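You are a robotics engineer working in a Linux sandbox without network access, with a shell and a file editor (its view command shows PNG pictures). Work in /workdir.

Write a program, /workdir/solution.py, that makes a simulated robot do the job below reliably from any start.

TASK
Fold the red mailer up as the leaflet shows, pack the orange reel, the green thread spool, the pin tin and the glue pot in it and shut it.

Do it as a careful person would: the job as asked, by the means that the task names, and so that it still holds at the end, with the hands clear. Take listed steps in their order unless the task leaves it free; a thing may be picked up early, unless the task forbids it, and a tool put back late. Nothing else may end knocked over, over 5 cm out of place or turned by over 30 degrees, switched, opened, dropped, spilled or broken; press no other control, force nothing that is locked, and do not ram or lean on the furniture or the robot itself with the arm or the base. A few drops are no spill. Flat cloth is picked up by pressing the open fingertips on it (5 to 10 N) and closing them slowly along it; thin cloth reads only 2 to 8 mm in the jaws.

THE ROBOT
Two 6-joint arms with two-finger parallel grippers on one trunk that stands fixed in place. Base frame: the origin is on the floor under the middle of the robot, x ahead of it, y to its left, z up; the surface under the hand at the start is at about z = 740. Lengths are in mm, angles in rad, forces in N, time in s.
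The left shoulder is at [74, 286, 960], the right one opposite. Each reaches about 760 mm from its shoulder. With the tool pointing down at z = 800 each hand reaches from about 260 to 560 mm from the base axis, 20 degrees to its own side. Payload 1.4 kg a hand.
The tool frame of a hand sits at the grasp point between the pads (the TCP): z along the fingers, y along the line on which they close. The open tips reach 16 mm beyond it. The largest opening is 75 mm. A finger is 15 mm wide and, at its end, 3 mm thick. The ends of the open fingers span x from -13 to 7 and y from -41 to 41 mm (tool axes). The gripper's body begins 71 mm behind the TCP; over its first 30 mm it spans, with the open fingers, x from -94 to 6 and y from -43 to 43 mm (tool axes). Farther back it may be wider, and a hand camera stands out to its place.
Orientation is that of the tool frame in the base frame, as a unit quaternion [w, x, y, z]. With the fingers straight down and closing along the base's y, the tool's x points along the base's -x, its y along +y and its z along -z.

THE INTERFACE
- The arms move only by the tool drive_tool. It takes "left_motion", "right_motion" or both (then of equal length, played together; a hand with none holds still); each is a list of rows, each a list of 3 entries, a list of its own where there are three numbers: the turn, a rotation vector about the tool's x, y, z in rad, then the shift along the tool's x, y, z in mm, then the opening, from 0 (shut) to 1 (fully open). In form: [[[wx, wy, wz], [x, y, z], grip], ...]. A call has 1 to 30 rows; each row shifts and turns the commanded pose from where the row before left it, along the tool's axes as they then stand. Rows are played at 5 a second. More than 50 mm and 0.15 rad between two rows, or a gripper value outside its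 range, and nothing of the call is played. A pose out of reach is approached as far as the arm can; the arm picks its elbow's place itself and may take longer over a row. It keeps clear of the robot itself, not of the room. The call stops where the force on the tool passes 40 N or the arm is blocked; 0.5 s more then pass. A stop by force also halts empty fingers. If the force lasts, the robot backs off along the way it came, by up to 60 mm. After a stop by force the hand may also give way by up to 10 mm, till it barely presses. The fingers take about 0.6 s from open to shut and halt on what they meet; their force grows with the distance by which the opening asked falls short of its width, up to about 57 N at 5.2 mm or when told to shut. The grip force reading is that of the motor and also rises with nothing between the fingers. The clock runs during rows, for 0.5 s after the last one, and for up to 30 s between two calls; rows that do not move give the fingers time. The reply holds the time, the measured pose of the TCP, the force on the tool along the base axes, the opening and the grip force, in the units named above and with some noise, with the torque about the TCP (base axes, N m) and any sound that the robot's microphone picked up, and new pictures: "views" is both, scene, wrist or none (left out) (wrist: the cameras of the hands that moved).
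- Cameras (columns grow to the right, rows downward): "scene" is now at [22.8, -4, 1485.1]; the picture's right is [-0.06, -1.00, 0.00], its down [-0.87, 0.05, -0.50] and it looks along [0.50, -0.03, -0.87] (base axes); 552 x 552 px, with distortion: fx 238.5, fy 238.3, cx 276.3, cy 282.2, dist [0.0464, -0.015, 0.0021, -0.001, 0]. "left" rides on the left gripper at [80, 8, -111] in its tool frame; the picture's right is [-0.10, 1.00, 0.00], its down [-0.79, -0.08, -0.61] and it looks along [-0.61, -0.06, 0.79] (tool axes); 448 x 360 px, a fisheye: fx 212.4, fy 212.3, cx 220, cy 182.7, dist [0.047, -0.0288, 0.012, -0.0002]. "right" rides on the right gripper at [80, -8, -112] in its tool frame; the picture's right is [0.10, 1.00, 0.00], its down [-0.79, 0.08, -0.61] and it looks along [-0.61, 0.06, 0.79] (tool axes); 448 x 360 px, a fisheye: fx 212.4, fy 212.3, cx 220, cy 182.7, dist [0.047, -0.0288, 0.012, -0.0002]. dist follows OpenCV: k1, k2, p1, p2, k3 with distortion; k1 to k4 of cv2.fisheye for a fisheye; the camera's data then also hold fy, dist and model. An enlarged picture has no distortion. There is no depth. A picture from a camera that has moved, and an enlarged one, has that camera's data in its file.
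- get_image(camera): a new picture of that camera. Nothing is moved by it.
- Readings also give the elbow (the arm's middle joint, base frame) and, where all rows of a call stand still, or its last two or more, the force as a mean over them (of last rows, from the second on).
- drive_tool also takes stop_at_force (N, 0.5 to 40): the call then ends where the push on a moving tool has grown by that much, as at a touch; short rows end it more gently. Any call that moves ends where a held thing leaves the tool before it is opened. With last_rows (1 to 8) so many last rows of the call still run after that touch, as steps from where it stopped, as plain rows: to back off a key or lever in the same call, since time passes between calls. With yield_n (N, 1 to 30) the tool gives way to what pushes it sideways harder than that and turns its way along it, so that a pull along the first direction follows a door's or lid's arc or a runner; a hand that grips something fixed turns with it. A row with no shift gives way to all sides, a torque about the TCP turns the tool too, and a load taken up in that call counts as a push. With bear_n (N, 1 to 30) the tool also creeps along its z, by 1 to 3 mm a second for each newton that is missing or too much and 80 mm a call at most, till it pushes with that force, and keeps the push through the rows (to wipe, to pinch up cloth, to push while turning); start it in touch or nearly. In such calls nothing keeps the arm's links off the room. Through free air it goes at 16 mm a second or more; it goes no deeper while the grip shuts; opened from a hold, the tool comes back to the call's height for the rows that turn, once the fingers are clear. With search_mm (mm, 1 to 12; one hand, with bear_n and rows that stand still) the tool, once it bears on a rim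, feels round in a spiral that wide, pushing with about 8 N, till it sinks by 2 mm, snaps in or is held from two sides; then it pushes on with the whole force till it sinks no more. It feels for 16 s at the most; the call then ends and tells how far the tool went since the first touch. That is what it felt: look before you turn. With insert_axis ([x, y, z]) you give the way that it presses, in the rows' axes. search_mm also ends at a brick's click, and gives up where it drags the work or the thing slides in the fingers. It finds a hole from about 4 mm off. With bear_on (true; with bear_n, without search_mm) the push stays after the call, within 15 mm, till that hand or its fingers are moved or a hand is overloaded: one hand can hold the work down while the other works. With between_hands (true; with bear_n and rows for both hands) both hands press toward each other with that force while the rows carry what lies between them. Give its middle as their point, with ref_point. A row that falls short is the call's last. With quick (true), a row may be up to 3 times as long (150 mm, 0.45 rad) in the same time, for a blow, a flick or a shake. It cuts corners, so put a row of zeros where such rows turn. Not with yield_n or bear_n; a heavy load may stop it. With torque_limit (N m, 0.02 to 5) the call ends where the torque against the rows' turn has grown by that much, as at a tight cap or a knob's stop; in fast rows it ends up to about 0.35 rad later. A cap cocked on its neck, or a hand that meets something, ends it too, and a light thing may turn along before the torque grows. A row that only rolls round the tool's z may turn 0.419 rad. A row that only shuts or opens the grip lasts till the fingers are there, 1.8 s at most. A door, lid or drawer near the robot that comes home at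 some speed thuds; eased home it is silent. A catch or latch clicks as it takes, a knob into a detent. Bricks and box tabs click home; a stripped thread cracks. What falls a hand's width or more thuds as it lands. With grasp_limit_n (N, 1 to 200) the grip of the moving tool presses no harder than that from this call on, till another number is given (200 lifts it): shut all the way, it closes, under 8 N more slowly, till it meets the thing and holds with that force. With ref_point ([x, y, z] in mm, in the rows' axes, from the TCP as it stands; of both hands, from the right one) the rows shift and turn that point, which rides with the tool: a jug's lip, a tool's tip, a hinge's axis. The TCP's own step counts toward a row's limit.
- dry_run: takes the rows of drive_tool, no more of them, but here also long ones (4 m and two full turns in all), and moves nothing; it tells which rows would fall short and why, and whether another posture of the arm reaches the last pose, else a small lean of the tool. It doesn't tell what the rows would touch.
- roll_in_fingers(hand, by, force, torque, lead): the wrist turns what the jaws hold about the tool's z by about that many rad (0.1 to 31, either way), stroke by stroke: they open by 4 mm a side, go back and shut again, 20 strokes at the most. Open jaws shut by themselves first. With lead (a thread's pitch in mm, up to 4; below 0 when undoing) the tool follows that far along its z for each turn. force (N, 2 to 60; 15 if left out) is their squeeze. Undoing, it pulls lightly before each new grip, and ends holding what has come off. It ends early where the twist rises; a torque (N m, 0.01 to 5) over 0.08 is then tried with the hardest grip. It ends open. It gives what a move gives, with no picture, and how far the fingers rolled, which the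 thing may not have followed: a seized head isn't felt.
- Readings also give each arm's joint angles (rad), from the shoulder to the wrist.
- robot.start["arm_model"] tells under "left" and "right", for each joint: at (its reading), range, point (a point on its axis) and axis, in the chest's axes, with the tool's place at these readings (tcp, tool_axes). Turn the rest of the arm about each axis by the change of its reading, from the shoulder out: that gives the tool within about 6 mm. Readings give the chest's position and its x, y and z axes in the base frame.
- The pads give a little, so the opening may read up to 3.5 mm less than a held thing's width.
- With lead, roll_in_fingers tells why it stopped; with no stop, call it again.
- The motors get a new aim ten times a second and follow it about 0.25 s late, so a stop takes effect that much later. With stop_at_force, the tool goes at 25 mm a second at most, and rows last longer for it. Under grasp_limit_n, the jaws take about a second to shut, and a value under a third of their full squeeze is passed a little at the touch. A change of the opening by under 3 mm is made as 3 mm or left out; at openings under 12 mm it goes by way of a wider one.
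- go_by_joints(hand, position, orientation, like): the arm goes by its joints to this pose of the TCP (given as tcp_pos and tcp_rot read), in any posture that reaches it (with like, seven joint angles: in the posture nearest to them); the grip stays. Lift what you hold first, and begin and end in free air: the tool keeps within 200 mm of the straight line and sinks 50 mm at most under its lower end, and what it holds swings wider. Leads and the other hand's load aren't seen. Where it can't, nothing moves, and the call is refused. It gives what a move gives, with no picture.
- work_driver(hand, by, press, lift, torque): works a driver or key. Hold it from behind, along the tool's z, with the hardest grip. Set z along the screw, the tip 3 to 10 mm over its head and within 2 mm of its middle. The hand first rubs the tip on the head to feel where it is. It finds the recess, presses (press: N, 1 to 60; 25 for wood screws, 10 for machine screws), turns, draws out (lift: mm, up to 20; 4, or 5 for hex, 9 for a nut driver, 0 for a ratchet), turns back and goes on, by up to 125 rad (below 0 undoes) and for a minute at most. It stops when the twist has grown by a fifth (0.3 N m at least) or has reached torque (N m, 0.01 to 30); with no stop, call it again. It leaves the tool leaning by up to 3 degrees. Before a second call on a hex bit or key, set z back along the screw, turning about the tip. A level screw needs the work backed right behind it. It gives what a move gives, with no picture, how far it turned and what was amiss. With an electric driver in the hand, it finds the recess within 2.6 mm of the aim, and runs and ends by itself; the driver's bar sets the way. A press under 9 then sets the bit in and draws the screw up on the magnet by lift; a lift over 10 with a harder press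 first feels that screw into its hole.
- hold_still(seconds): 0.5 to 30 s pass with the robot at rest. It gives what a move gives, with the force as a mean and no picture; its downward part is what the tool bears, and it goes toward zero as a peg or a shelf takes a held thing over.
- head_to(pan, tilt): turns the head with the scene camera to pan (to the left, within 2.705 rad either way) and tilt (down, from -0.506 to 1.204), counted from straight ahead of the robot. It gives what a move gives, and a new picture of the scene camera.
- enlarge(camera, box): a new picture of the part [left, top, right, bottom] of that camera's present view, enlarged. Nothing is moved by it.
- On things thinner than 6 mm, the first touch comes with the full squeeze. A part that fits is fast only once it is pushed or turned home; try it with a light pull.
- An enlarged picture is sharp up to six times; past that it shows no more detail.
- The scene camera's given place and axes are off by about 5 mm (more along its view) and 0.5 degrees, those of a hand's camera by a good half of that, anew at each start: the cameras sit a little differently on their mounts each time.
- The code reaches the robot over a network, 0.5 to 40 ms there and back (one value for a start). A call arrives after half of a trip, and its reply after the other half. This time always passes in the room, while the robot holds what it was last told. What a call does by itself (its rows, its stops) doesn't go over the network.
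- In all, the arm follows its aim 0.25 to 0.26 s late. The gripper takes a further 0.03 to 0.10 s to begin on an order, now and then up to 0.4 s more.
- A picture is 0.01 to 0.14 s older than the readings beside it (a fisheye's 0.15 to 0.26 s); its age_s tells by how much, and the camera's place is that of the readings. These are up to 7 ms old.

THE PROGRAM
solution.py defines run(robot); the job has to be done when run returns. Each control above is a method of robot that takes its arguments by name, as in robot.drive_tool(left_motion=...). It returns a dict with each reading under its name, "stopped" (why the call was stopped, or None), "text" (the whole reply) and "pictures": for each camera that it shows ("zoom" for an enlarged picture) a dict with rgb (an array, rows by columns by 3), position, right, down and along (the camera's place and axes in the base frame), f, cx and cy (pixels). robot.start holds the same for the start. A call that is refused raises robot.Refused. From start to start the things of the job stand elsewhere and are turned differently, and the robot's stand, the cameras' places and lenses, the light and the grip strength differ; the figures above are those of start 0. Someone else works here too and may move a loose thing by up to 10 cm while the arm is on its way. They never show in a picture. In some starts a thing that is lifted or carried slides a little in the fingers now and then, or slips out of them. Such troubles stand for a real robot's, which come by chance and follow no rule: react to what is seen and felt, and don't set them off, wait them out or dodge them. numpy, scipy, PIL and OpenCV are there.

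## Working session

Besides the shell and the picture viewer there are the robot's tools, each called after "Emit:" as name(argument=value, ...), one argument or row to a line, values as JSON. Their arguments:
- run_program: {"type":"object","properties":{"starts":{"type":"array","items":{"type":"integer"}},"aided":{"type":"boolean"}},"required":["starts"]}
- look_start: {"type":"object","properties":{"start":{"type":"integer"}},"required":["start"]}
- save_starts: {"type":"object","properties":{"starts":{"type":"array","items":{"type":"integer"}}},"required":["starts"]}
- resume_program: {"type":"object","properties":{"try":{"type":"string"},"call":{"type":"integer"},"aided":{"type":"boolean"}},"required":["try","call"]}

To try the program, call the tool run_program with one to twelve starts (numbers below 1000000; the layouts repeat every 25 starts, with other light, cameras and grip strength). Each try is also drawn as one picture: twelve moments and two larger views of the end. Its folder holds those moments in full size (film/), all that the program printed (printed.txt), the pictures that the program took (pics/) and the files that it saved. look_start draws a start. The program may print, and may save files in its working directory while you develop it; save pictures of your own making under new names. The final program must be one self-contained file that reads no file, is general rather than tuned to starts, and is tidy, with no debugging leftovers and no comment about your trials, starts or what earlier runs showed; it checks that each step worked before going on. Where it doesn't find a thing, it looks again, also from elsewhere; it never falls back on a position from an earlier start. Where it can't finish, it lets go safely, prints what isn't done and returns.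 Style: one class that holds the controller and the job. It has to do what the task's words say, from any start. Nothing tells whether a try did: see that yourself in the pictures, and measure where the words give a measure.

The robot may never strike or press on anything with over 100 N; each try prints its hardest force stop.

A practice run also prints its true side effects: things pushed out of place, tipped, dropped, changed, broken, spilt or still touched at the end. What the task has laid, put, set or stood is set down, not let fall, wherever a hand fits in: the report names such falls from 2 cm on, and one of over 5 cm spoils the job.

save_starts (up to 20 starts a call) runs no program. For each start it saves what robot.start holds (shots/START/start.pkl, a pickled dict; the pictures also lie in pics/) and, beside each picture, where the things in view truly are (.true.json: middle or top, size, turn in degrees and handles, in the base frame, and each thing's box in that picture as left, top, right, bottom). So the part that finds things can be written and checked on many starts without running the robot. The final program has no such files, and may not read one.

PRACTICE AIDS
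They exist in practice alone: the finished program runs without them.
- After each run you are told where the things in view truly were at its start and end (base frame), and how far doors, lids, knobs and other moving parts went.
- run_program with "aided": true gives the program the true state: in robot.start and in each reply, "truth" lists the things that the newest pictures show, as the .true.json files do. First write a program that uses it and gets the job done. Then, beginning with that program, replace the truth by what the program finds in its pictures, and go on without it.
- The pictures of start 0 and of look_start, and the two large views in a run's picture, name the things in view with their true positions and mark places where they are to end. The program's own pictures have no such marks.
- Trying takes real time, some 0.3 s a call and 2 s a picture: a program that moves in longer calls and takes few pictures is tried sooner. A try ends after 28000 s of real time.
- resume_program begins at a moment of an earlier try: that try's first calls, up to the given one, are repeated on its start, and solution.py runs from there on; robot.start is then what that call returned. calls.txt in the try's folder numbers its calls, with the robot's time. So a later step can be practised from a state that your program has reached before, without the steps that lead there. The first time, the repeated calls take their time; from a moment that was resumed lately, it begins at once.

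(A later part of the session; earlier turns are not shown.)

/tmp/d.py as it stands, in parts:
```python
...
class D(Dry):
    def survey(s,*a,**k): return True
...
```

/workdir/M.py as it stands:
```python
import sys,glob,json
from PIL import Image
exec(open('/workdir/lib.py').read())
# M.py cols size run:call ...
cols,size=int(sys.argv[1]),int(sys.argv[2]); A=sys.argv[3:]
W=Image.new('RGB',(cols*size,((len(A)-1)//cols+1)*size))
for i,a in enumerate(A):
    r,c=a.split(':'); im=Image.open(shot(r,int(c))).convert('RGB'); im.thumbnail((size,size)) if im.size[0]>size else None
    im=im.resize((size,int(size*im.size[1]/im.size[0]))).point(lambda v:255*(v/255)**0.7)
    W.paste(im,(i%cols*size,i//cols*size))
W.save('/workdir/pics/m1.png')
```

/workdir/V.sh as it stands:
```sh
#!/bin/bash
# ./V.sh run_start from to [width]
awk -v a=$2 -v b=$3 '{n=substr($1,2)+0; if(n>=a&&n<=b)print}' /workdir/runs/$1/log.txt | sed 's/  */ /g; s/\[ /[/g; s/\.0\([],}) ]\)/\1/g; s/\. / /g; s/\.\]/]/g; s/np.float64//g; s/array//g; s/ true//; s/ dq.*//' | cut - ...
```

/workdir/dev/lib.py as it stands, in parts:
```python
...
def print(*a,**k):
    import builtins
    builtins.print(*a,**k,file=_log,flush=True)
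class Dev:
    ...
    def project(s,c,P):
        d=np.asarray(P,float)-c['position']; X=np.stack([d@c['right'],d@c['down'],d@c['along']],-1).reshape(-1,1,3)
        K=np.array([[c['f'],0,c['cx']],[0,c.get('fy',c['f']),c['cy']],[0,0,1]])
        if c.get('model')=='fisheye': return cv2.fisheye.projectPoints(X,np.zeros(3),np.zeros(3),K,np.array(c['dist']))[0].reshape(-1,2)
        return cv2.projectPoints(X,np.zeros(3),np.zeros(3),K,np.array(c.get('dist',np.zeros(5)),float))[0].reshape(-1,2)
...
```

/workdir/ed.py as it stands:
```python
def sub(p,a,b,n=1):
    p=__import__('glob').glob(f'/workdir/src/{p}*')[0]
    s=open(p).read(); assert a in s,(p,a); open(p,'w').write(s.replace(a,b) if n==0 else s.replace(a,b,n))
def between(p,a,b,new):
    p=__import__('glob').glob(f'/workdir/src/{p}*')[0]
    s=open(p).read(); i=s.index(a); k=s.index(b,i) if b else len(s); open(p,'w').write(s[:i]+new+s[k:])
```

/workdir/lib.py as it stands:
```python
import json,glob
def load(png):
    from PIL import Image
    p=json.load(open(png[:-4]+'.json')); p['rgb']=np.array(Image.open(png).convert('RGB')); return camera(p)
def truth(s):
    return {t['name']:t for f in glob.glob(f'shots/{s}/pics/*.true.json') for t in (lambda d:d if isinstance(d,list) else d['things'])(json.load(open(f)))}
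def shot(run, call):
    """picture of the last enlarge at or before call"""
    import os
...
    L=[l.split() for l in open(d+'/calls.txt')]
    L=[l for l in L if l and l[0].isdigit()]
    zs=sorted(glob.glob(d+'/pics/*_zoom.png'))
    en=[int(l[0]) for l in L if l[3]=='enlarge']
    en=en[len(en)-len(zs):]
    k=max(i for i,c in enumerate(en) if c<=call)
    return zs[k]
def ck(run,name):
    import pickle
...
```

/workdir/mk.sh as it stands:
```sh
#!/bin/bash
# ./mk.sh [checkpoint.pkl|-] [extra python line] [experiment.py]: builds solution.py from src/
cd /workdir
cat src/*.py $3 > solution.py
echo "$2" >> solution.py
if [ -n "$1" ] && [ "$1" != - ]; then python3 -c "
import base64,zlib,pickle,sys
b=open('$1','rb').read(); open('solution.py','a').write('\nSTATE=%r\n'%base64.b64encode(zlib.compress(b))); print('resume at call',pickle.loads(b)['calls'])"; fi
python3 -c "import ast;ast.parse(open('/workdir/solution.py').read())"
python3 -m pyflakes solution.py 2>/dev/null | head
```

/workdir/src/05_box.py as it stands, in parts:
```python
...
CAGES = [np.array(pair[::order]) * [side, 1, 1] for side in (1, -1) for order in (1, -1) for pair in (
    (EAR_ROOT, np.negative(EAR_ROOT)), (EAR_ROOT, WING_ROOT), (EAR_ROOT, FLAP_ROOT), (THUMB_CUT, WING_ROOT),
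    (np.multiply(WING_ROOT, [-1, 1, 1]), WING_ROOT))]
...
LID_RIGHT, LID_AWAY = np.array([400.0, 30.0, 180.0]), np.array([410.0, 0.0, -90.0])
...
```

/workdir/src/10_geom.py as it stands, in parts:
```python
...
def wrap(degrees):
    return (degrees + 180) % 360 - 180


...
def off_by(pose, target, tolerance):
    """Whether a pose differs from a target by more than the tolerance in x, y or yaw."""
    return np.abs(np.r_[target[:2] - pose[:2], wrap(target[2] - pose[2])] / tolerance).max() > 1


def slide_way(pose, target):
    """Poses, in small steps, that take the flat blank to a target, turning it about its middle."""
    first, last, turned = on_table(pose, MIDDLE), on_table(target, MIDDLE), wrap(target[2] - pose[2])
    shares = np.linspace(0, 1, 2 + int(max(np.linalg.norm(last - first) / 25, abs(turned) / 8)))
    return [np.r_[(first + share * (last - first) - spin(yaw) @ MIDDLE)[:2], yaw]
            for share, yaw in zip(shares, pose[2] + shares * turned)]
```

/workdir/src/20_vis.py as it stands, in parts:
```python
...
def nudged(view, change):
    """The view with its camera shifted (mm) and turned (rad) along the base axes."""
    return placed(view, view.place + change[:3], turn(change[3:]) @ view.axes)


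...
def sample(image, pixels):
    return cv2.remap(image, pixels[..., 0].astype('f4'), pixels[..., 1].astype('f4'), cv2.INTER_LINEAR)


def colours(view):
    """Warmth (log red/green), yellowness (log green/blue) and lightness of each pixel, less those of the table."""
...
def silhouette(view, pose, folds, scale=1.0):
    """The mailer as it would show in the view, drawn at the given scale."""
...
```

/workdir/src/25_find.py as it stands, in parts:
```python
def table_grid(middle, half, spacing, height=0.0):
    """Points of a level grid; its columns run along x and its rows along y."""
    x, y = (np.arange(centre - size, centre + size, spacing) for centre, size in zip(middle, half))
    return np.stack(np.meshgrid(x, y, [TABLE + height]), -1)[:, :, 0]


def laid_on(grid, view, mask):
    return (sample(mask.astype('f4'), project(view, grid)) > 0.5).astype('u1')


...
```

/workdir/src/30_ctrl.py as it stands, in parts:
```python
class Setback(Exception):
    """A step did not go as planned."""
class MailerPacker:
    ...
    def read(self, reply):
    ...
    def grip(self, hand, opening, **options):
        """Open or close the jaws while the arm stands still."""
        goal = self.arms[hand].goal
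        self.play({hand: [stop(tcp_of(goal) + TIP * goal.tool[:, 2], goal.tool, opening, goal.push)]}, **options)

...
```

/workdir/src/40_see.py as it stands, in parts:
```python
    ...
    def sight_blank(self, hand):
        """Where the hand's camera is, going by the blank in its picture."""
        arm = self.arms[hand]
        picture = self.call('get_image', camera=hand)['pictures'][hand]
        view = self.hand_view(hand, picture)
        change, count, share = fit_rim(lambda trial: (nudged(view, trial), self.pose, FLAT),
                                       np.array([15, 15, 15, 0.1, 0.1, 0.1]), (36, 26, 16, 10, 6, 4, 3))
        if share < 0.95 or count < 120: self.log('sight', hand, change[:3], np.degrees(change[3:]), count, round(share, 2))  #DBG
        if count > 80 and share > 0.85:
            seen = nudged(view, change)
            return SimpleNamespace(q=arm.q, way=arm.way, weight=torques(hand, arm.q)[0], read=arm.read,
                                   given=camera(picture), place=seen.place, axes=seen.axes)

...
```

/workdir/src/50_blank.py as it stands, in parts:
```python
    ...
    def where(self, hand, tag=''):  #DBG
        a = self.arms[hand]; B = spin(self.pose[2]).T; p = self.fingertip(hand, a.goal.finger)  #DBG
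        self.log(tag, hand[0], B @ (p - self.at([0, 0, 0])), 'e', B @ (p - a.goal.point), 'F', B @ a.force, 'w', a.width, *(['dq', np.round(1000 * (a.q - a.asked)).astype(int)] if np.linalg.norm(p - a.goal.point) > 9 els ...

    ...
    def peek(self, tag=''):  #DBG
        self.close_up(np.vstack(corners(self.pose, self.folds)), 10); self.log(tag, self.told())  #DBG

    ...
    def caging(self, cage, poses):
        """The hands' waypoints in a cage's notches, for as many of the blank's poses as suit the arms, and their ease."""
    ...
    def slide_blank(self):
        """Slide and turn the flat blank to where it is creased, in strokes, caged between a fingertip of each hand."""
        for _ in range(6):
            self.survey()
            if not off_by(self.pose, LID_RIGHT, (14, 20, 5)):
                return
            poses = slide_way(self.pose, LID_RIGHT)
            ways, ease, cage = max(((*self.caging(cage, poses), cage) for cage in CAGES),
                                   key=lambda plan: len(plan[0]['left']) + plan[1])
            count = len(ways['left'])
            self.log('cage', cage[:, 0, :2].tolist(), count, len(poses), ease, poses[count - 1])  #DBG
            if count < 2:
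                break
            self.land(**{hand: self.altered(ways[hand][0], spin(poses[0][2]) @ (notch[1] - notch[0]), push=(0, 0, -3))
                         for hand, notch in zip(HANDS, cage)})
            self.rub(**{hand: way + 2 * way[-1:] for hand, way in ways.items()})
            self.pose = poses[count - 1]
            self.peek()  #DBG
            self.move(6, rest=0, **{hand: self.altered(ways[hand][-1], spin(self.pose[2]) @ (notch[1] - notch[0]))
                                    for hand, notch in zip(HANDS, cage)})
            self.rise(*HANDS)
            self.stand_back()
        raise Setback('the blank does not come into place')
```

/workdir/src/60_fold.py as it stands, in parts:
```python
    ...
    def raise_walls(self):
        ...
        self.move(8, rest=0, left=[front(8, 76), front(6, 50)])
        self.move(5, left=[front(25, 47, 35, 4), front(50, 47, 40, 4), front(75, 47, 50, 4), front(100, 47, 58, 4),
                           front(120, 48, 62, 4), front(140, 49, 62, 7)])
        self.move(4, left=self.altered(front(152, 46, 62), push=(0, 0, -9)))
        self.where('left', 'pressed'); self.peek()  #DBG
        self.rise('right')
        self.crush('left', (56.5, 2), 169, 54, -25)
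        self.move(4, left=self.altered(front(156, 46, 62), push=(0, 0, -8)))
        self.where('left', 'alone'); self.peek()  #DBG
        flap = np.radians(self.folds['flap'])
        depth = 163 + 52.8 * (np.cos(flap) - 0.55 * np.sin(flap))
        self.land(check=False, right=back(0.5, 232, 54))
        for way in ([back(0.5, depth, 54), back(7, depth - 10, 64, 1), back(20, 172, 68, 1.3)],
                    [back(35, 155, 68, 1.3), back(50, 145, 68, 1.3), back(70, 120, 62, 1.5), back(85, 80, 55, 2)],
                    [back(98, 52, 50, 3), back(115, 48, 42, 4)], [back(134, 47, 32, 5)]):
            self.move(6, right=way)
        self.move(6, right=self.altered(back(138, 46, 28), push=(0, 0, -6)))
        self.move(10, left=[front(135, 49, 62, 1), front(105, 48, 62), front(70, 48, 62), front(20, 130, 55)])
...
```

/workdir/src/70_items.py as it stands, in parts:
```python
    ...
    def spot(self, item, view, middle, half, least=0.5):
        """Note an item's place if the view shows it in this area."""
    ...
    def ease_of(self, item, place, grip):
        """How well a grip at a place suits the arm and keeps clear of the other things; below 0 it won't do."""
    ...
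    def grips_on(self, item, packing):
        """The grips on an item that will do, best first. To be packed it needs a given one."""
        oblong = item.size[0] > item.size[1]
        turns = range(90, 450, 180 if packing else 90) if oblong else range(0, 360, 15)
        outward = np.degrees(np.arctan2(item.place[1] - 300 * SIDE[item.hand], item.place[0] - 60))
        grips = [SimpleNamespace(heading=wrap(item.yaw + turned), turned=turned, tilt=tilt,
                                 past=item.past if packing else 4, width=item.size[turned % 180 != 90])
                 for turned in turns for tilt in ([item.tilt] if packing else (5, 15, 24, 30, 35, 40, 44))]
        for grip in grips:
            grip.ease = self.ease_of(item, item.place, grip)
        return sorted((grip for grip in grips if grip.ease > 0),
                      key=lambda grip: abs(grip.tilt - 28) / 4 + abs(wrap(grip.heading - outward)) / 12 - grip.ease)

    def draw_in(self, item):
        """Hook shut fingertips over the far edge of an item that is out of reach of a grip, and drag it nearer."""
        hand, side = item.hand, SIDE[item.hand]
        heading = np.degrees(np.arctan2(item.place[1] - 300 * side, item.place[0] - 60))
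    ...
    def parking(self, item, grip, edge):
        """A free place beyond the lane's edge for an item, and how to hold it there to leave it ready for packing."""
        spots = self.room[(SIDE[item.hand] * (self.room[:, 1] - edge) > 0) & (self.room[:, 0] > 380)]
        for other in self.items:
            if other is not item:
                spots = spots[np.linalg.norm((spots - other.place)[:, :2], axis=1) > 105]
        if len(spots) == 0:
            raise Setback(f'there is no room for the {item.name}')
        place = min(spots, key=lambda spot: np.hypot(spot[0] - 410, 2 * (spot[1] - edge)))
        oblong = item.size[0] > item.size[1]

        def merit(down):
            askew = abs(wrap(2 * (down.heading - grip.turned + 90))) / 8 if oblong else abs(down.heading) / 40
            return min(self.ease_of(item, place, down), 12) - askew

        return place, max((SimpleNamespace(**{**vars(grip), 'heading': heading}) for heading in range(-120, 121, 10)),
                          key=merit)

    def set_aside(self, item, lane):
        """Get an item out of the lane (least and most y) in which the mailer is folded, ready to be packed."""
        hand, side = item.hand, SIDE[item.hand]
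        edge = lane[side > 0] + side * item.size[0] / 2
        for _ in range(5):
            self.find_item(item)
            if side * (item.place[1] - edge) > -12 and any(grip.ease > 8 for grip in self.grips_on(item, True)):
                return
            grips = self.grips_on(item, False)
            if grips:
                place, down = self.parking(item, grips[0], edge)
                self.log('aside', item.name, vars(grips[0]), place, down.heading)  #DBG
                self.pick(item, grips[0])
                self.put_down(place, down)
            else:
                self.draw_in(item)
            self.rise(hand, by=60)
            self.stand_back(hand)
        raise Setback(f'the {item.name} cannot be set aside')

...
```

```bash
cd /workdir && ./V.sh 076_start12 46 400 200 | cut -c1-200 | head -70; cat src/20_vis.py | sed -n 1,80p
```

```text
#48 survey [371.4 -72.9 115.1] {} 217 0.99 0.015 | [373, -74] 115 t0 
#48 arm [0.4 -0.5 0.3 0.6 3.7 -1.4] [-1.5 1.4 1.1] [0.1 -0.3 -0.1] [0.3 -0.7 0.7]
#48 arm [-0.5 -0.3 0 -4.9 -1.8 -0.1] [1 -1 0.3] [-0.1 -0.1 -0.2] [-3.4 -2.8 4.6]
#48 calibrated [374.5 -75.4 115.4] error 0.69
#48 head [2.3 7.1 2.5] [-0.7 0.1 0.1] 217 0.99
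#48 == cal | [373, -74] 115 t0 
#49 table edge 200 y -750 745.0
#49 lane (-380, 330)
#50 spot pin tin 0 None
#51 spot pin tin 0.89 (([469.3, -347.2]), 'err', ([5.3, -3.2]), 3)
#52 spot orange reel 0.83 (([407.1, 180.3]), 'err', ([0.1, -1.7]), '')
#53 spot glue pot 0 None
#54 spot glue pot 0.88 (([318.8, -421.5]), 'err', ([4.8, -5.5]), '')
#55 spot green thread spool 0.64 (([364.5, 293.7]), 'err', ([-4.5, -6.3]), '')
#56 spot glue pot 0.87 (([318.8, -422.1]), 'err', ([4.8, -6.1]), '')
#57 spot pin tin 0.9 (([468.9, -346.9]), 'err', ([4.9, -2.9]), 3)
#57 aside pin tin {'heading': -48, 'turned': 360, 'tilt': 30, 'past': 4, 'width': 38, 'ease': (25)} [425 -410 740] -90
#60 hand sees 0.92 [2.9 -5.1 0 ]
#63 pick r [-289.3 28.9 8.3] e [1.5 -1.1 -0.5] F [0.2 -0.8 2.9] w 75.0
#64 width 37 50.2
#67 set [424, -405, 749] r [-326.7 98.3 8.4] e [0.9 -1.4 0.4] F [0.5 -2.2 2.5] w 37.0
#72 spot pin tin 0.88 (([429 , -408.1]), 'err', ([4 , -3.1]), 5)
#73 spot green thread spool 0.7 (([369.3, 297.3]), 'err', ([0.3, -2.7]), '')
#73 aside green thread spool {'heading': 0, 'turned': 0, 'tilt': 15, 'past': 4, 'width': 34, 'ease': (25)} [630 350 740] 0
#76 hand sees 0.7 [-0 2.8 0 ]
#79 pick l [338.2 -158 7 ] e [1.1 -0.4 -0.2] F [0.8 -1.3 2.6] w 75.0
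#80 width 31.9 49.7
#81 !! margin ['left'] -0.41
#82 !! margin ['left'] -0.4
#83 set [624, 343, 782] l [272.7 -413.8 34.4] e [-0.1 3.2 26.4] F [0.7 2.9 7.8] w 31.9
#84 !! margin ['left'] -0.35
#85 !! margin ['left'] -0.35
#86 !! margin ['left'] -0.09
#88 spot green thread spool 0.62 (([612.7, 341.3]), 'err', ([-7.3, -3.7]), '')
#89 spot orange reel 0.79 (([409.3, 181.1]), 'err', ([2.3, -0.9]), '')
#89 aside orange reel {'heading': -15, 'turned': 345, 'tilt': 30, 'past': 4, 'width': 54, 'ease': (25)} [650 440 740] 10
#92 hand sees 0.87 [0.9 0.4 0 ]
#95 pick l [213 -145.3 7.7] e [-1.9 -0.5 0.9] F [-2.5 -0.6 2.7] w 75.0
#96 width 52.4 49.7
#99 set [647, 436, 748] l [348.4 -473.5 8.7] e [2.2 0.4 0.7] F [-1.1 -0.9 3 ] w 52.4
#104 spot orange reel 0.82 (([643.9, 432 ]), 'err', ([-3.1, -4 ]), '')
#104 == lane | [373, -74] 115 t0 
#105 survey [374.5 -75.4 115.4] {} 217 0.99 0.015 | [373, -74] 115 t0 
#105 cage [[0, -109], [-103, 119]] 10 10 0.1338434401558808 [400 30 180]
#105 !! margin ['left', 'right'] -0.09
#106 !! margin ['left', 'right'] -0.06
#108 survey [374.5 -75.4 115.4] {} 187 0.99 0.014 | [373, -74] 115 t0 
#122 | [384, 34] 173 t0 
#124 !! margin ['left', 'right'] -0.01
#127 survey [385.3 32.4 172.7] {} 240 0.98 0.017 | [384, 34] 173 t0 
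#127 cage [[0, -109], [-103, 119]] 2 2 0.228 [400 30 180]
#130 survey [385.3 32.5 172.8] {} 208 0.98 0.016 | [384, 34] 173 t0 
#136 | [385, 34] 173 t0 
#138 !! margin ['left', 'right'] -0.01
#141 survey [385.4 32.7 172.9] {} 240 0.98 0.017 | [385, 34] 173 t0 
#141 cage [[0, -109], [-103, 119]] 2 2 0.228 [400 30 180]
#144 survey [385.5 32.7 172.9] {} 209 0.98 0.017 | [385, 34] 173 t0 
#150 | [385, 34] 173 t0 
#152 !! margin ['left', 'right'] -0.01
#155 survey [385.5 33.2 173.1] {} 241 0.99 0.017 | [385, 34] 173 t0 
#155 cage [[0, -109], [-103, 119]] 2 2 0.228 [400 30 180]
#158 survey [385.6 33.3 173.1] {} 212 0.99 0.016 | [385, 34] 173 t0 
#164 | [385, 34] 173 t0 
#166 !! margin ['left', 'right'] -0.01
#169 survey [385.5 33.2 173.1] {} 241 0.99 0.017 | [385, 34] 173 t0 
#169 cage [[0, -109], [-103, 119]] 2 2 0.228 [400 30 180]
#172 survey [385.5 33.3 173.1] {} 210 0.98 0.016 | [385, 34] 173 t0 
#178 | [385, 34] 173 t0 
#180 !! margin ['left', 'right'] -0.01
#183 survey [385.3 33.2 173.1] {} 240 0.98 0.017 | [385, 34] 173 t0 

def camera(picture):
    """A picture with its camera as the robot gives it."""
    left, _, right = np.linalg.svd(np.column_stack([picture['right'], picture['down'], picture['along']]))
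    return SimpleNamespace(rgb=picture['rgb'], place=np.array(picture['position'], float), axes=left @ right,
                           focal=np.array([picture['f'], picture.get('fy', picture['f'])]),
                           centre=np.array([picture['cx'], picture['cy']]),
                           dist=picture.get('dist'), fisheye=picture.get('model') == 'fisheye')


def placed(view, place, axes):
    return SimpleNamespace(**{**vars(view), 'place': place, 'axes': axes})


def nudged(view, change):
    """The view with its camera shifted (mm) and turned (rad) along the base axes."""
    return placed(view, view.place + change[:3], turn(change[3:]) @ view.axes)


def project(view, points):
    local = (np.asarray(points, float) - view.place) @ view.axes
    if view.fisheye:
        radius = np.linalg.norm(local[..., :2], axis=-1, keepdims=True) + 1e-9
        angle = np.minimum(np.arctan2(radius, local[..., 2:]), 1.6)
        flat = local[..., :2] / radius * angle * np.polyval([*view.dist[::-1], 1], angle ** 2)
    else:
        flat = local[..., :2] / np.maximum(local[..., 2:], 1)
        if view.dist is not None:
            k1, k2, p1, p2, k3 = view.dist
            square = (flat ** 2).sum(-1, keepdims=True)
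            flat = flat * (np.polyval([k3, k2, k1, 1], square) + 2 * flat @ [[p2], [p1]]) + square * [p2, p1]
    return view.centre + view.focal * flat


def ray(view, pixels):
    """Directions in the base frame in which the pixels look."""
    flat = (np.asarray(pixels, float) - view.centre) / view.focal
    if view.fisheye:
        radius = angle = np.linalg.norm(flat, axis=-1, keepdims=True) + 1e-9
        for _ in range(6):
            angle = radius / np.polyval([*view.dist[::-1], 1], angle ** 2)
        return np.concatenate([flat / radius * np.sin(angle), np.cos(angle)], -1) @ view.axes.T
    for _ in range(1 if view.dist is None else 6):
        way = np.concatenate([flat, np.ones_like(flat[..., :1])], -1) @ view.axes.T
        flat = flat - (project(view, view.place + 100 * way) - pixels) / view.focal
    return way


def on_level(view, pixels, height):
    """The points at this height over the table that the pixels show."""
    way = ray(view, pixels)
    return view.place + way * (TABLE + height - view.place[2]) / np.minimum(way[..., 2:], -1e-6)


def sample(image, pixels):
    return cv2.remap(image, pixels[..., 0].astype('f4'), pixels[..., 1].astype('f4'), cv2.INTER_LINEAR)


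def colours(view):
    """Warmth (log red/green), yellowness (log green/blue) and lightness of each pixel, less those of the table."""
    red, green, blue = np.log(cv2.GaussianBlur(view.rgb.astype('f4'), (0, 0), 0.7) + 2).transpose(2, 0, 1)
    tones = np.dstack([red - green, green - blue, green])
    table = (tones[..., 0] < 0.42) & (tones[..., 1] > 0.17) & (tones[..., 1] < 0.55) & (green > 3.5)
    tones -= np.median(tones[table], 0) if table.sum() > 500 else np.array([0.13, 0.32, 4.8], 'f4')
    view.tones = tones
    view.card = tones[..., 0] - 0.5 * tones[..., 1] > 0.4
    view.bare = ~view.card & (tones[..., 1] > -0.13) & (tones[..., 2] > -0.9)
    view.table = cv2.inRange(tones, (-0.1, -0.08, -0.8), (0.12, 0.14, 0.5)) > 0
    return view


def card_outline(spacing=5.0):
    """Points along the edges of every panel, on both faces, each with a second point a little further along."""
    edges = {}
    for name, (_, _, outline) in PANELS.items():
        pairs = []
        for first, second in zip(outline, np.roll(outline, -1, 0)):
            length = np.linalg.norm(second - first)
            way = (second - first) / length
            for distance in np.linspace(3, length - 3, int(length / spacing)) if length > 12 else []:
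```

```bash
cd /workdir && python3 M.py 3 520 076_start12:108 076_start12:122 076_start12:127 076_start12:130 076_start12:136 076_start12:49
```

```text
(no output)
```

View /workdir/pics/m1.png

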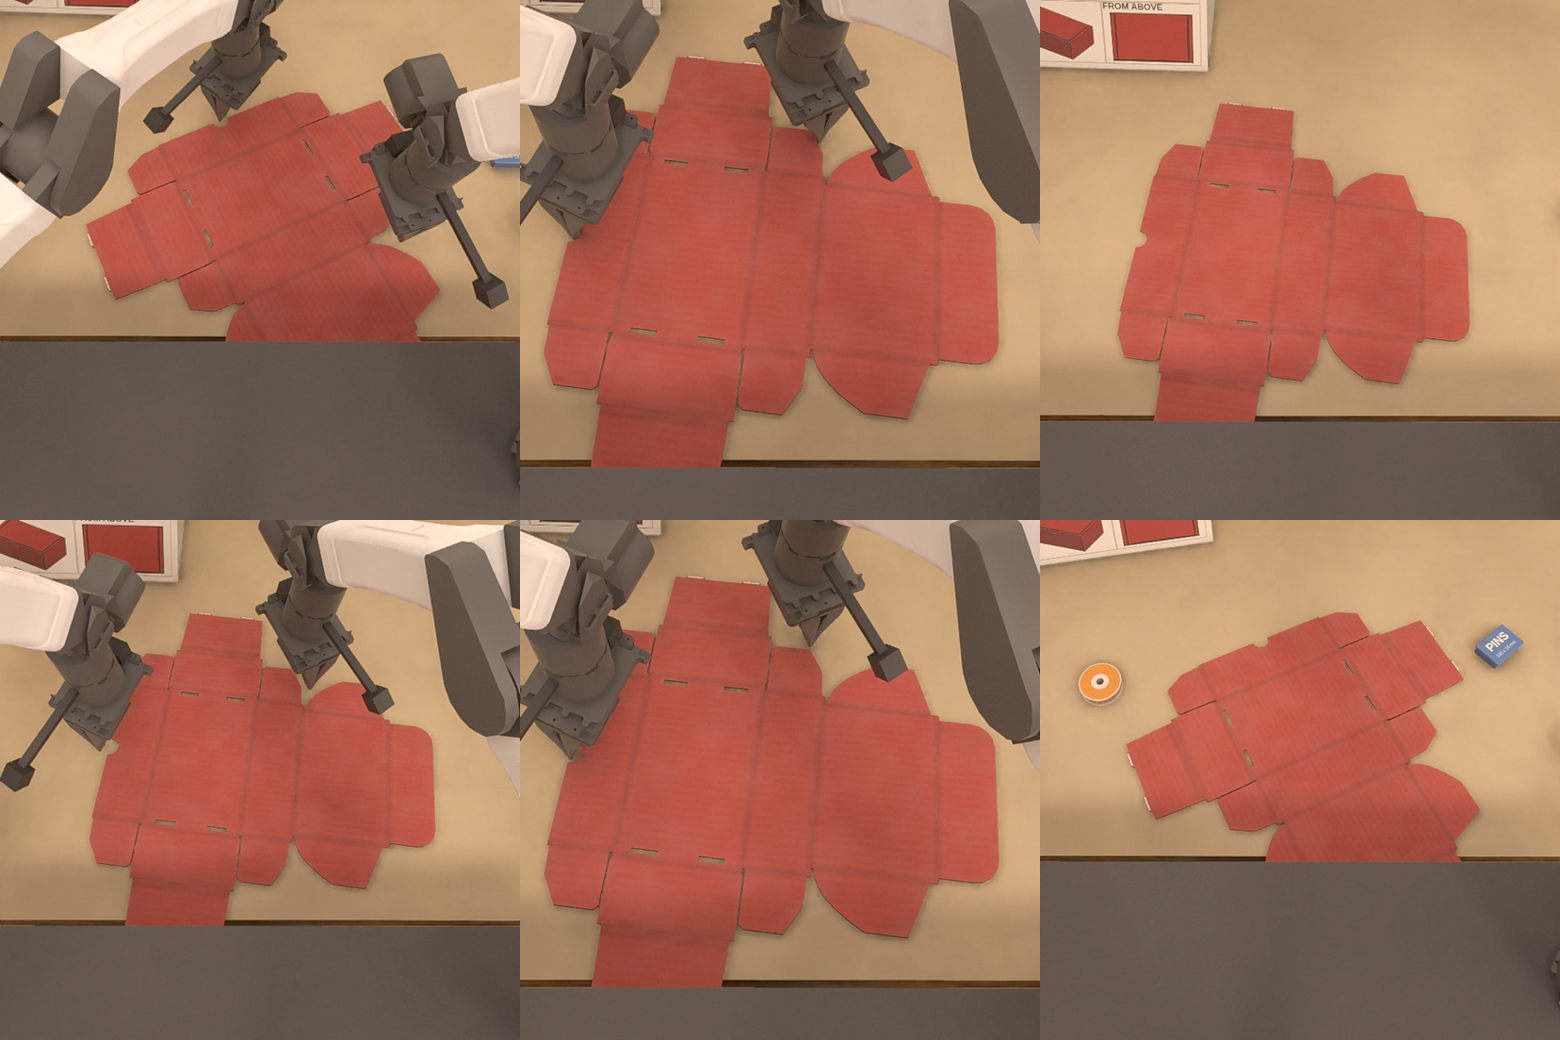

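```bash
cd /workdir && cat lib.py off.py | head -80; ls runs/076_start12/pics | head -30; python3 -c "
import json
print(json.load(open('/workdir/runs/076_start12/pics/049_scene.json')))" | cut -c1-600
```

```text
import json,glob
def load(png):
    from PIL import Image
    p=json.load(open(png[:-4]+'.json')); p['rgb']=np.array(Image.open(png).convert('RGB')); return camera(p)
def truth(s):
    return {t['name']:t for f in glob.glob(f'shots/{s}/pics/*.true.json') for t in (lambda d:d if isinstance(d,list) else d['things'])(json.load(open(f)))}
def shot(run, call):
    """picture of the last enlarge at or before call"""
    import os
    d=sorted(glob.glob(f'/workdir/runs/{run}*'))[0]
    L=[l.split() for l in open(d+'/calls.txt')]
    L=[l for l in L if l and l[0].isdigit()]
    zs=sorted(glob.glob(d+'/pics/*_zoom.png'))
    en=[int(l[0]) for l in L if l[3]=='enlarge']
    en=en[len(en)-len(zs):]
    k=max(i for i,c in enumerate(en) if c<=call)
    return zs[k]
def ck(run,name):
    import pickle
    return pickle.load(open(sorted(glob.glob(f'/workdir/runs/{run}*/ck_{name}.pkl'),key=len)[0],'rb'))
import glob
exec(''.join(open(f).read() for f in sorted(glob.glob('/workdir/src/*.py'))))
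000_left.json
000_left.png
000_right.json
000_right.png
000_scene.json
000_scene.png
001_scene.json
001_scene.png
006_scene.json
006_scene.png
007_zoom.json
007_zoom.png
010_left.json
010_left.png
011_zoom.json
011_zoom.png
013_left.json
013_left.png
014_zoom.json
014_zoom.png
016_left.json
016_left.png
019_left.json
019_left.png
021_left.json
021_left.png
024_left.json
024_left.png
026_left.json
026_left.pngTraceback (most recent call last):
  File "<string>", line 3, in <module>
    print(json.load(open('/workdir/runs/076_start12/pics/049_scene.json')))
                    ~~~~^^^^^^^^^^^^^^^^^^^^^^^^^^^^^^^^^^^^^^^^^^^^^^^^^
FileNotFoundError: [Errno 2] No such file or directory: '/workdir/runs/076_start12/pics/049_scene.json'
```

```bash
cd /workdir && cat > /tmp/room.py <<'EOF'
exec(open('/workdir/off.py').read()); exec(open('/workdir/lib.py').read())
from PIL import Image
tiles=[]
for s in (12,7,22,20,3,25):
    d=f'/workdir/runs/076_start{s}'
    c=ck(f'076_start{s}','cal')
    f=[p for p in sorted(glob.glob(d+'/pics/*_scene.png'))][3 if s!=22 else 5] if len(glob.glob(d+'/pics/*_scene.png'))>3 else None
    fs=sorted(glob.glob(d+'/pics/*_scene.png')); print(s,[x[-13:-10] for x in fs][:8])
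    f=fs[3] if s!=22 else fs[5]
    view=colours(nudged(load(f),c['head_error']))
    grid = table_grid((480, 0), (400, 750), 5)
    top = laid_on(grid, view, view.table | view.card)
    top2 = cv2.morphologyEx(top, cv2.MORPH_CLOSE, cv2.getStructuringElement(cv2.MORPH_ELLIPSE, (19, 19)))
    room=5 * cv2.distanceTransform(top2, cv2.DIST_L2, 5) > 50
    rgb=sample(view.rgb,project(view,grid))
    o=rgb.copy(); o[top>0,1]=255; o[room,2]=255
    print(grid[0,0],grid[-1,-1],grid.shape)
    tiles.append(np.hstack([rgb,o]))
im=np.vstack([np.hstack(tiles[i:i+2]) for i in range(0,6,2)])
Image.fromarray(cv2.resize(im,None,fx=1.3,fy=1.3)).save('/workdir/pics/m1.png')
EOF
python3 /tmp/room.py
```

```text
12 ['000', '001', '006', '060']
[  80. -750.  740.] [875. 745. 740.] (300, 160, 3)
7 ['000', '001', '006', '056', '132', '151', '187']
[  80. -750.  740.] [875. 745. 740.] (300, 160, 3)
22 ['000', '001', '006', '058', '060', '109', '160', '212']
[  80. -750.  740.] [875. 745. 740.] (300, 160, 3)
20 ['000', '001', '006', '058']
[  80. -750.  740.] [875. 745. 740.] (300, 160, 3)
3 ['000', '001', '006', '060', '502']
[  80. -750.  740.] [875. 745. 740.] (300, 160, 3)
25 ['000', '001', '006', '057', '136']
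[  80. -750.  740.] [875. 745. 740.] (300, 160, 3)
```

View /workdir/pics/m1.png

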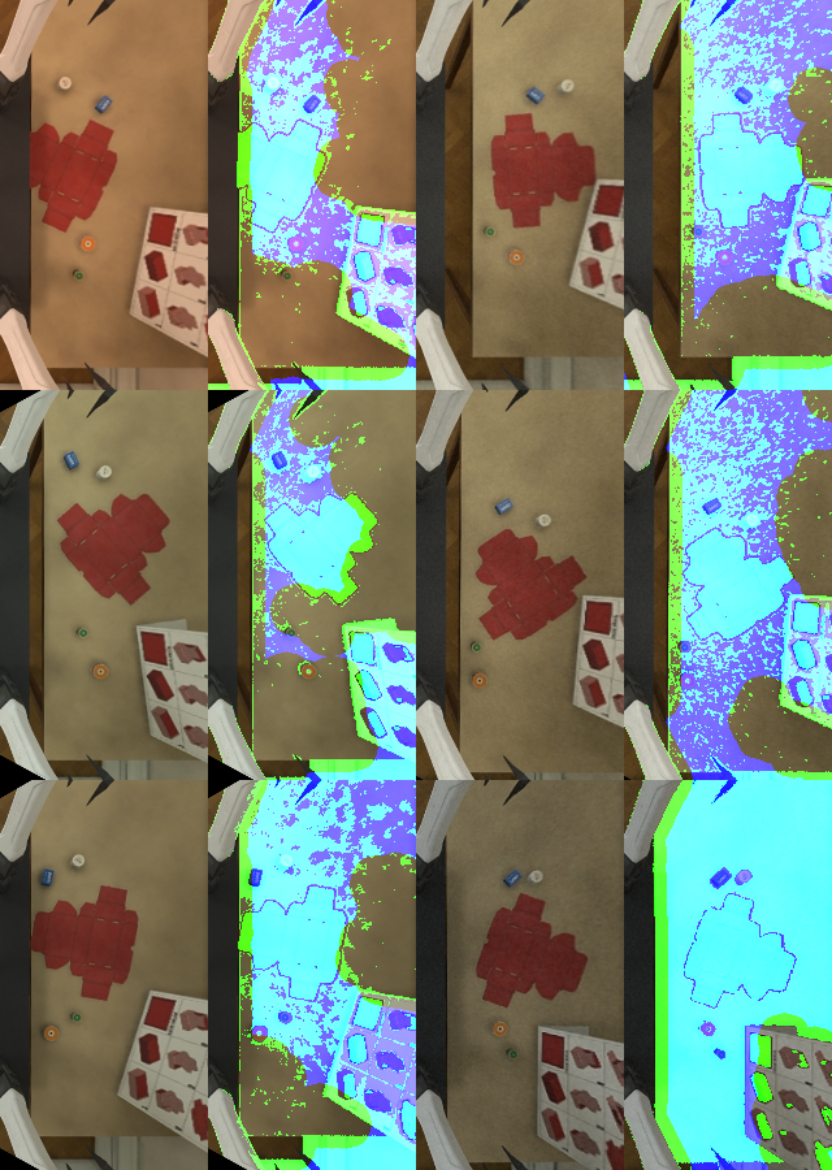

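```bash
cd /workdir && cat > /tmp/e2.py <<'EOF'
exec(open('/workdir/ed.py').read())
between('20', "    table = (tones[..., 0] < 0.42)", "    view.tones = tones", '''    top = sample(tones, project(view, table_grid((460, 0), (180, 600), 5))).reshape(-1, 3)
    top = top[(top[:, 0] < 0.5) & (top[:, 1] > 0.12) & (top[:, 1] < 0.7) & (top[:, 2] > 3.5)]
    tones -= np.median(top, 0) if len(top) > 100 else np.array([0.13, 0.32, 4.8], 'f4')
''')
EOF
python3 /tmp/e2.py; sed -i 's/for s in (12,7,22,20,3,25):/for s in (12,7,22,20,3,25,10,13,15,19,4,8):/; s/for i in range(0,6,2)/for i in range(0,12,4)/; s/tiles\[i:i+2\]/tiles[i:i+4]/; s/fx=1.3,fy=1.3/fx=1.15,fy=1.15/' /tmp/room.py; python3 /tmp/room.py >/dev/null; sed -n 80,195p src/20_vis.py; cat src/25_find.py
```

```text
            way = (second - first) / length
            for distance in np.linspace(3, length - 3, int(length / spacing)) if length > 12 else []:
                pairs += [[[*(first + (distance + ahead) * way), z] for ahead in (0, 1)] for z in (0, CARD)]
        edges[name] = np.array(pairs)
    return edges


EDGES = card_outline()


def edge_points(pose, folds):
    return np.vstack([EDGES[name] @ axes.T + origin for name, (axes, origin) in panel_frames(pose, folds).items()])


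def corners(pose, folds, heights=(0, CARD)):
    """The corners of each panel's faces in the base frame."""
    return [np.insert(PANELS[name][2], 2, z, 1) @ axes.T + origin
            for name, (axes, origin) in panel_frames(pose, folds).items() for z in heights]


def silhouette(view, pose, folds, scale=1.0):
    """The mailer as it would show in the view, drawn at the given scale."""
    mask = np.zeros([int(size * scale) for size in view.rgb.shape[:2]], 'u1')
    faces = corners(pose, folds)
    if view.fisheye:
        faces = [np.linspace(face, np.roll(face, -1, 0), 6, False, axis=1).reshape(-1, 3) for face in faces]
    pixels = np.round(8 * (scale * (project(view, np.vstack(faces)) + 0.5) - 0.5)).astype('i4')
    for face in np.split(pixels, np.cumsum([len(face) for face in faces])[:-1]):
        cv2.fillPoly(mask, [face], 1, shift=3)
    return mask


def rim_points(view, pose, folds):
    """Which edge points lie on the silhouette's rim; their pixels and outward normals."""
    pairs = project(view, edge_points(pose, folds))
    pixels, along = pairs[:, 0], pairs[:, 1] - pairs[:, 0]
    normals = along[:, ::-1] * [1, -1] / (np.linalg.norm(along, axis=1, keepdims=True) + 1e-9)
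    mask = silhouette(view, pose, folds).astype('f4')
    cover = sample(mask, pixels[:, None] + np.array([[-6], [-2.5], [2.5], [6]]) * normals[:, None])
    behind, ahead = cover[:, :2].mean(1), cover[:, 2:].mean(1)
    normals *= np.sign(behind - ahead)[:, None]
    twin = np.arange(len(pixels)) ^ 1
    chosen = (np.abs(behind - ahead) > 0.95) & (((pixels - pixels[twin]) * normals).sum(1) >= 0)
    return chosen, pixels[chosen], normals[chosen]


def find_edges(view, pixels, normals, reach):
    """Where card turns to bare table along these normals, and along which of them it does."""
    steps = np.arange(-reach - 4, reach + 4.01, 0.5)
    lines = pixels[:, None] + steps[None, :, None] * normals[:, None]
    card, bare = sample(view.card.astype('f4'), lines), sample(view.bare.astype('f4'), lines)
    light = sample(np.exp(view.tones[..., 2]), lines)
    rise = np.maximum(light[:, 5:-3] - light[:, 3:-5], 0)
    score = rise * (card[:, :-8] > 0.5) * (bare[:, 8:] > 0.5) * np.exp(-0.5 * (steps[4:-4] / reach) ** 2)
    weight = rise ** 2 * (np.abs(np.arange(rise.shape[1]) - score.argmax(1)[:, None]) <= 3) + 1e-9
    return pixels + (weight @ steps[4:-4] / weight.sum(1))[:, None] * normals, score.max(1) > 0


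def fit_rim(scene_of, spread, reaches):
    """Changes, each about its spread at most, that lay the mailer's rim on the picture's.

    scene_of(changes) gives the view, the pose and the folds. Also tells how many rim points fit, and their share.
    """
    change = np.zeros(len(spread))
    for reach in reaches:
        view, pose, folds = scene_of(change)
        chosen, pixels, normals = rim_points(view, pose, folds)
        if len(pixels) == 0:
            return change, 0, 0.0
        edges, found = find_edges(view, pixels, normals, reach)

        def misfit(trial):
            view, pose, folds = scene_of(trial)
            offsets = (project(view, edge_points(pose, folds)[chosen, 0]) - edges) * normals
            return np.r_[offsets[found].sum(1), trial / spread]

        result = least_squares(misfit, change, loss='soft_l1', f_scale=max(0.5, reach / 8), x_scale=spread,
                               max_nfev=8)
        change = result.x
    close = (np.abs(result.fun[:-len(spread)]) < 1.5).sum()
    return change, close, close / max(found.sum(), 1)


def find_apex(view, guess):
    """The top of the dark fingertip near a pixel of an enlarged hand picture."""
    left, top = np.maximum(guess.astype(int) - 45, 0)
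    patch = cv2.GaussianBlur(view.rgb[top:top + 100, left:left + 90, 0].astype('f4'), (0, 0), 0.8)
    dark, light = np.percentile(patch[-15:], 10), np.percentile(patch[:40], 15)
    finger = cv2.morphologyEx((patch < (dark + light) / 2).astype('u1'), cv2.MORPH_OPEN,
                              cv2.getStructuringElement(cv2.MORPH_ELLIPSE, (5, 5)))
    _, labels, stats, _ = cv2.connectedComponentsWithStats(finger)
    if light < 1.4 * dark or len(stats) < 2:
        return None
    rows, columns = np.nonzero(labels == 1 + stats[1:, cv2.CC_STAT_AREA].argmax())
    return np.array([left + columns[rows <= rows.min() + 3].mean(), top + rows.min()]) if rows.min() > 2 else None


def cut_edges(view, pose, folds, name):
    """Pixels of those cut edges of a panel that face the camera."""
    axes, origin = panel_frames(pose, folds)[name]
    edges = EDGES[name] @ axes.T + origin
    middles = (edges[::2, 0] + edges[1::2, 0]) / 2
    outward, sight = np.cross(edges[::2, 1] - edges[::2, 0], axes[:, 2]), view.place - middles
    facing = (outward * sight).sum(1) / np.linalg.norm(sight, axis=1)
    return project(view, middles[facing > min(0.6, facing.max() - 0.1)])


def fold_angle(view, pose, folds, name, angles):
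    """The angle at which a panel's pale cut edges and its outline best match the view, and how pale those edges are."""
    lines = cv2.morphologyEx(view.tones @ np.array([1, -0.5, 0], 'f4'), cv2.MORPH_BLACKHAT, np.ones((13, 13), 'u1'))
    evidence = cv2.resize(view.card.astype('f4') - view.bare, None, fx=0.5, fy=0.5, interpolation=cv2.INTER_AREA)
    states = [{**folds, name: angle} for angle in angles]
    pale = np.array([sample(lines, cut_edges(view, pose, state, name)[None]).mean() for state in states])
    overlap = np.array([(silhouette(view, pose, state, 0.5) * evidence).sum() for state in states])
    best = np.argmax(pale + 40 * overlap / np.abs(overlap).max())
    return angles[best], pale[best]


def table_grid(middle, half, spacing, height=0.0):
    """Points of a level grid; its columns run along x and its rows along y."""
    x, y = (np.arange(centre - size, centre + size, spacing) for centre, size in zip(middle, half))
    return np.stack(np.meshgrid(x, y, [TABLE + height]), -1)[:, :, 0]


def laid_on(grid, view, mask):
    return (sample(mask.astype('f4'), project(view, grid)) > 0.5).astype('u1')


def shape_of(view, size, centre, yaw, whole):
    """The outline that a round or an oblong thing, or just its top's label, casts on the level of its middle."""
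    angles = np.radians(np.arange(0, 360, 15))
    plan = np.column_stack([np.cos(angles), np.sin(angles), 0 * angles])
    plan = (plan if size[0] == size[1] else np.sign(plan.round(3))) * size * (0.5 if whole else 0.43)
    points = np.vstack([plan @ spin(yaw).T + centre + [0, 0, end * size[2] / 2] for end in (1, -1)[:1 + whole]])
    points -= view.place
    return cv2.convexHull((view.place + points * (centre[2] - view.place[2]) / points[:, 2:])[:, :2].astype('f4'))


def likeness(first, second):
    shared = cv2.intersectConvexConvex(first, second)[0]
    return shared / (cv2.contourArea(first) + cv2.contourArea(second) - shared)


def centroid(polygon):
    moments = cv2.moments(polygon)
    return np.array([moments['m10'], moments['m01']]) / moments['m00']


def spot_item(view, item, middle, half, spacing):
    """The patch of an item's colour, lying on table or card, that is most like it: likeness, centre and yaw."""
    grid = table_grid(middle, half, spacing, item.size[2] / 2)
    mask = laid_on(grid, view, cv2.inRange(view.tones, item.least, item.most) * ~view.card > 0)
    mask = cv2.morphologyEx(mask, cv2.MORPH_OPEN, np.ones((3, 3), 'u1'))
    mask = cv2.morphologyEx(mask, cv2.MORPH_CLOSE, np.ones((2 * int(4.5 / spacing) + 1,) * 2, 'u1'))
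    _, labels, stats, _ = cv2.connectedComponentsWithStats(mask)
    areas = stats[:, cv2.CC_STAT_AREA] * spacing ** 2
    ground = (view.table | view.card).astype('f4')
    found = [(0.0, None, 0.0)]
    for label in 1 + np.flatnonzero(np.abs(np.log(areas[1:] / (item.size[0] * item.size[1]))) < 1.4):
        outline = cv2.convexHull(grid[labels == label][:, :2].astype('f4'))
        seen = np.r_[centroid(outline), grid[0, 0, 2]]
        around = np.concatenate([seen + scale * np.insert(outline - seen[:2], 2, 0, -1) for scale in (1.5, 1.8)])
        if areas[label] < 0.6 * cv2.contourArea(outline) or sample(ground, project(view, around)).mean() < 0.35:
            continue
        for whole in (True, False):
            centre = seen + [*(seen[:2] - centroid(shape_of(view, item.size, seen, 0, whole))), 0]
            found += [(likeness(outline, shape_of(view, item.size, centre, yaw, whole)) - 0.05 * (not whole), centre, yaw)
                      for yaw in ([0] if item.size[0] == item.size[1] else range(-90, 90, 2))]
    return max(found, key=lambda entry: entry[0])
```

View /workdir/pics/m1.png

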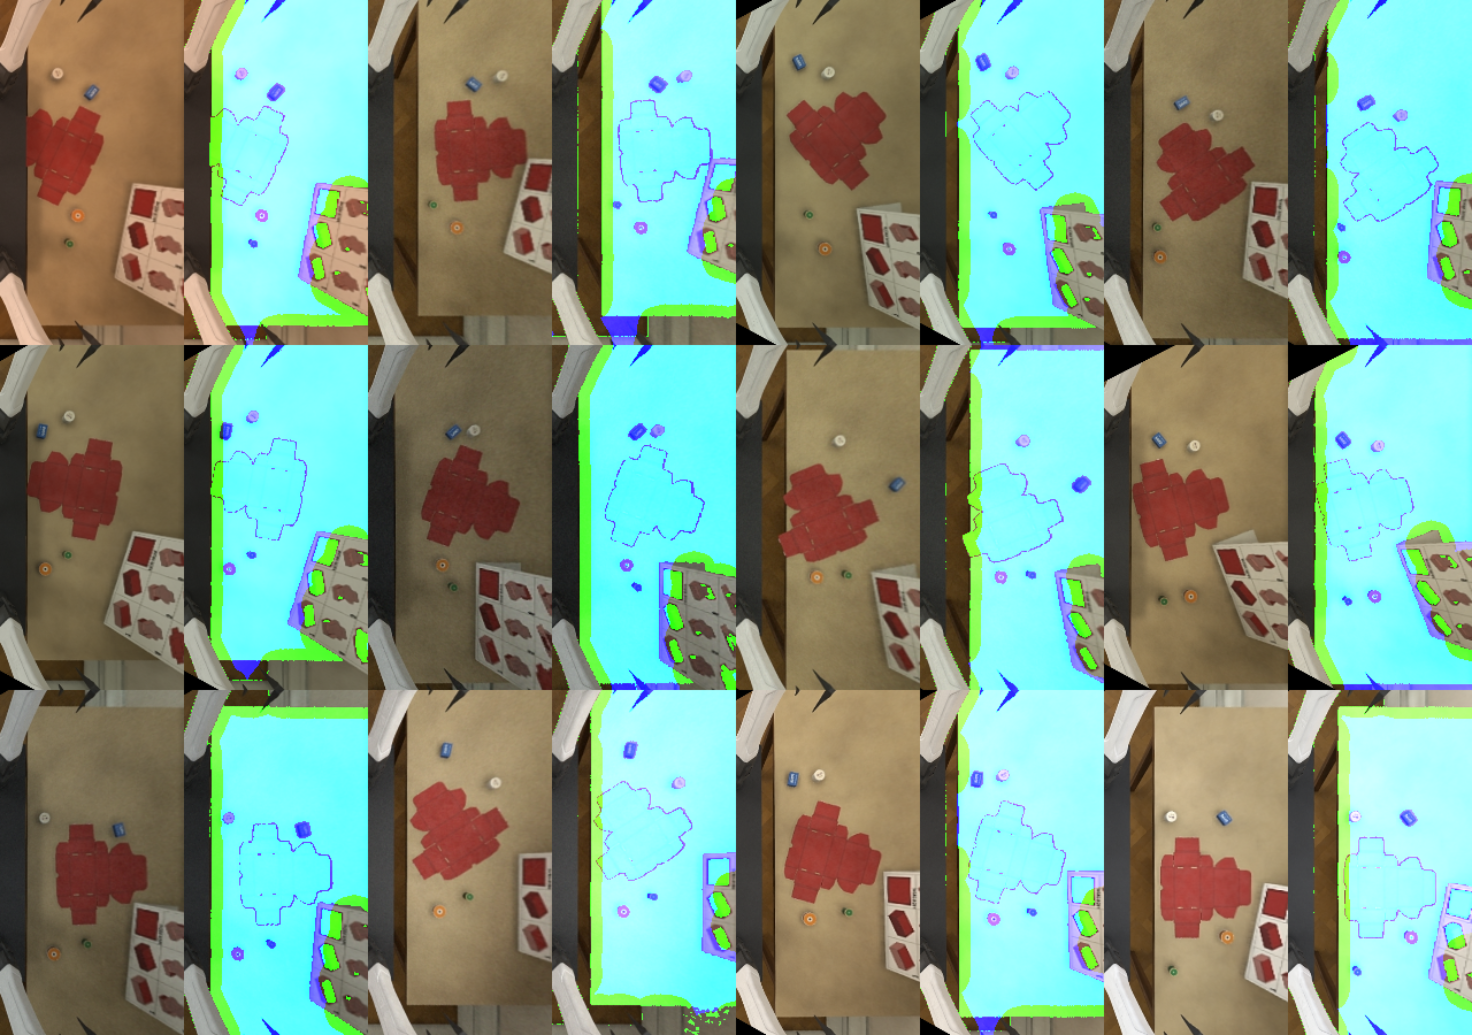

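```bash
cd /workdir && cat > /tmp/e3.py <<'EOF'
exec(open('/workdir/ed.py').read())
sub('70', "top = laid_on(grid, view, view.table | view.card)", "top = laid_on(grid, view, view.table | silhouette(view, self.pose, self.folds))")
between('70', "        if len(spots) == 0:", "    def set_aside(", '''        oblong = item.size[0] > item.size[1]

        def merit(down):
            askew = abs(wrap(2 * (down.heading - grip.turned + 90))) / 8 if oblong else abs(down.heading) / 40
            return min(self.ease_of(item, place, down), 12) - askew

        for place in sorted(spots, key=lambda spot: np.hypot(spot[0] - 410, 2 * (spot[1] - edge)))[:1200:20]:
            down = max((SimpleNamespace(**{**vars(grip), 'heading': heading}) for heading in range(-120, 121, 10)),
                       key=merit)
            if self.ease_of(item, place, down) > 4:
                return place, down
        raise Setback(f'there is no room for the {item.name}')

''')
sub('40', "if count > 80 and share > 0.85:", "if count > 80 and share > 0.85 and np.linalg.norm(change[:3]) < 45:")
sub('60', """        self.where('left', 'alone'); self.peek()  #DBG
""", """        self.where('left', 'alone')  #DBG
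        self.folds.update({'front': 153, ('front ear', 1): -50, ('front ear', -1): -50})
        self.survey({('front ear', side): 25 for side in (1, -1)})
""")
between('50', "        for _ in range(6):\n            self.survey()\n            if not off_by(self.pose, LID_RIGHT", "            count = len(ways", '''        cages, cage, planned = CAGES, None, self.pose
        for stroke in range(7):
            self.survey()
            if not off_by(self.pose, LID_RIGHT, np.multiply((14, 20, 5), 1 + stroke / 8)):
                return
            if off_by(self.pose, planned, (10, 10, 4)):
                cages = [other for other in cages if other is not cage]
            poses = slide_way(self.pose, LID_RIGHT)
            ways, ease, cage = max(((*self.caging(cage, poses), cage) for cage in cages),
                                   key=lambda plan: len(plan[0]['left']) + plan[1])
''')
sub('50', "            self.pose = poses[count - 1]\n", "            self.pose = planned = poses[count - 1]\n")
EOF
python3 /tmp/e3.py; ./mk.sh; grep -h "cage\|^#[0-9]* | " runs/076_start{3,4,7,8,10,13,15,19,20,22,25}/log.txt | grep -A1 cage | grep -v "^--" | cut -c1-130
```

```text
#104 cage [[148, -63], [-103, 119]] 9 11 0.1676124414657112 [419.6   6.2 164. ]
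#125 cage [[0, -109], [-103, 119]] 4 4 0.228 [400.  30. 180.]
#117 cage [[-148, -63], [103, 119]] 15 15 0.11683545595785105 [ 400.   30. -180.]
#103 cage [[-148, -63], [103, 119]] 11 13 0.12487660420136826 [ 400.8   50.2 -165. ]
#126 cage [[0, -109], [-103, 119]] 4 4 0.1490909042005557 [ 400.   30. -180.]
#129 cage [[0, -109], [-103, 119]] 4 4 0.228 [400.  30. 180.]
#839 | true [421.0, 4.0] -89.0 t0 tfl=102 bw=91 frw=88 li=69 leliw=109 lebe=89 leiw=81 lefre=89 rliw=93 lewt=70 r [-17.8 -25.2  92
#103 cage [[-148, -63], [83, 227]] 11 11 0.20557059617245588 [ 400.   30. -180.]
#126 cage [[0, -109], [-103, 119]] 3 3 0.2095492874580931 [ 400.   30. -180.]
#88 cage [[-148, -63], [103, 119]] 13 13 0.12124664754466674 [ 400.   30. -180.]
#119 cage [[0, -109], [-103, 119]] 6 6 0.11583848101373606 [400.  30. 180.]
#791 | true [416.0, 5.0] -88.0 t4 bw=91 frw=90 rwt=84 lewt=71 rfre=90 leiw=103 rliw=92 riw=96 rbe=90 r [-17.7 -16.5 101.7] e [-5.7
#103 cage [[0, -109], [-103, 119]] 6 6 0.228 [400.  30. 180.]
#139 cage [[-148, -63], [103, 119]] 15 15 0.12338100893404103 [ 400.   30. -180.]
#167 cage [[0, -109], [103, 119]] 3 3 0.22800000000000012 [ 400.   30. -180.]
```

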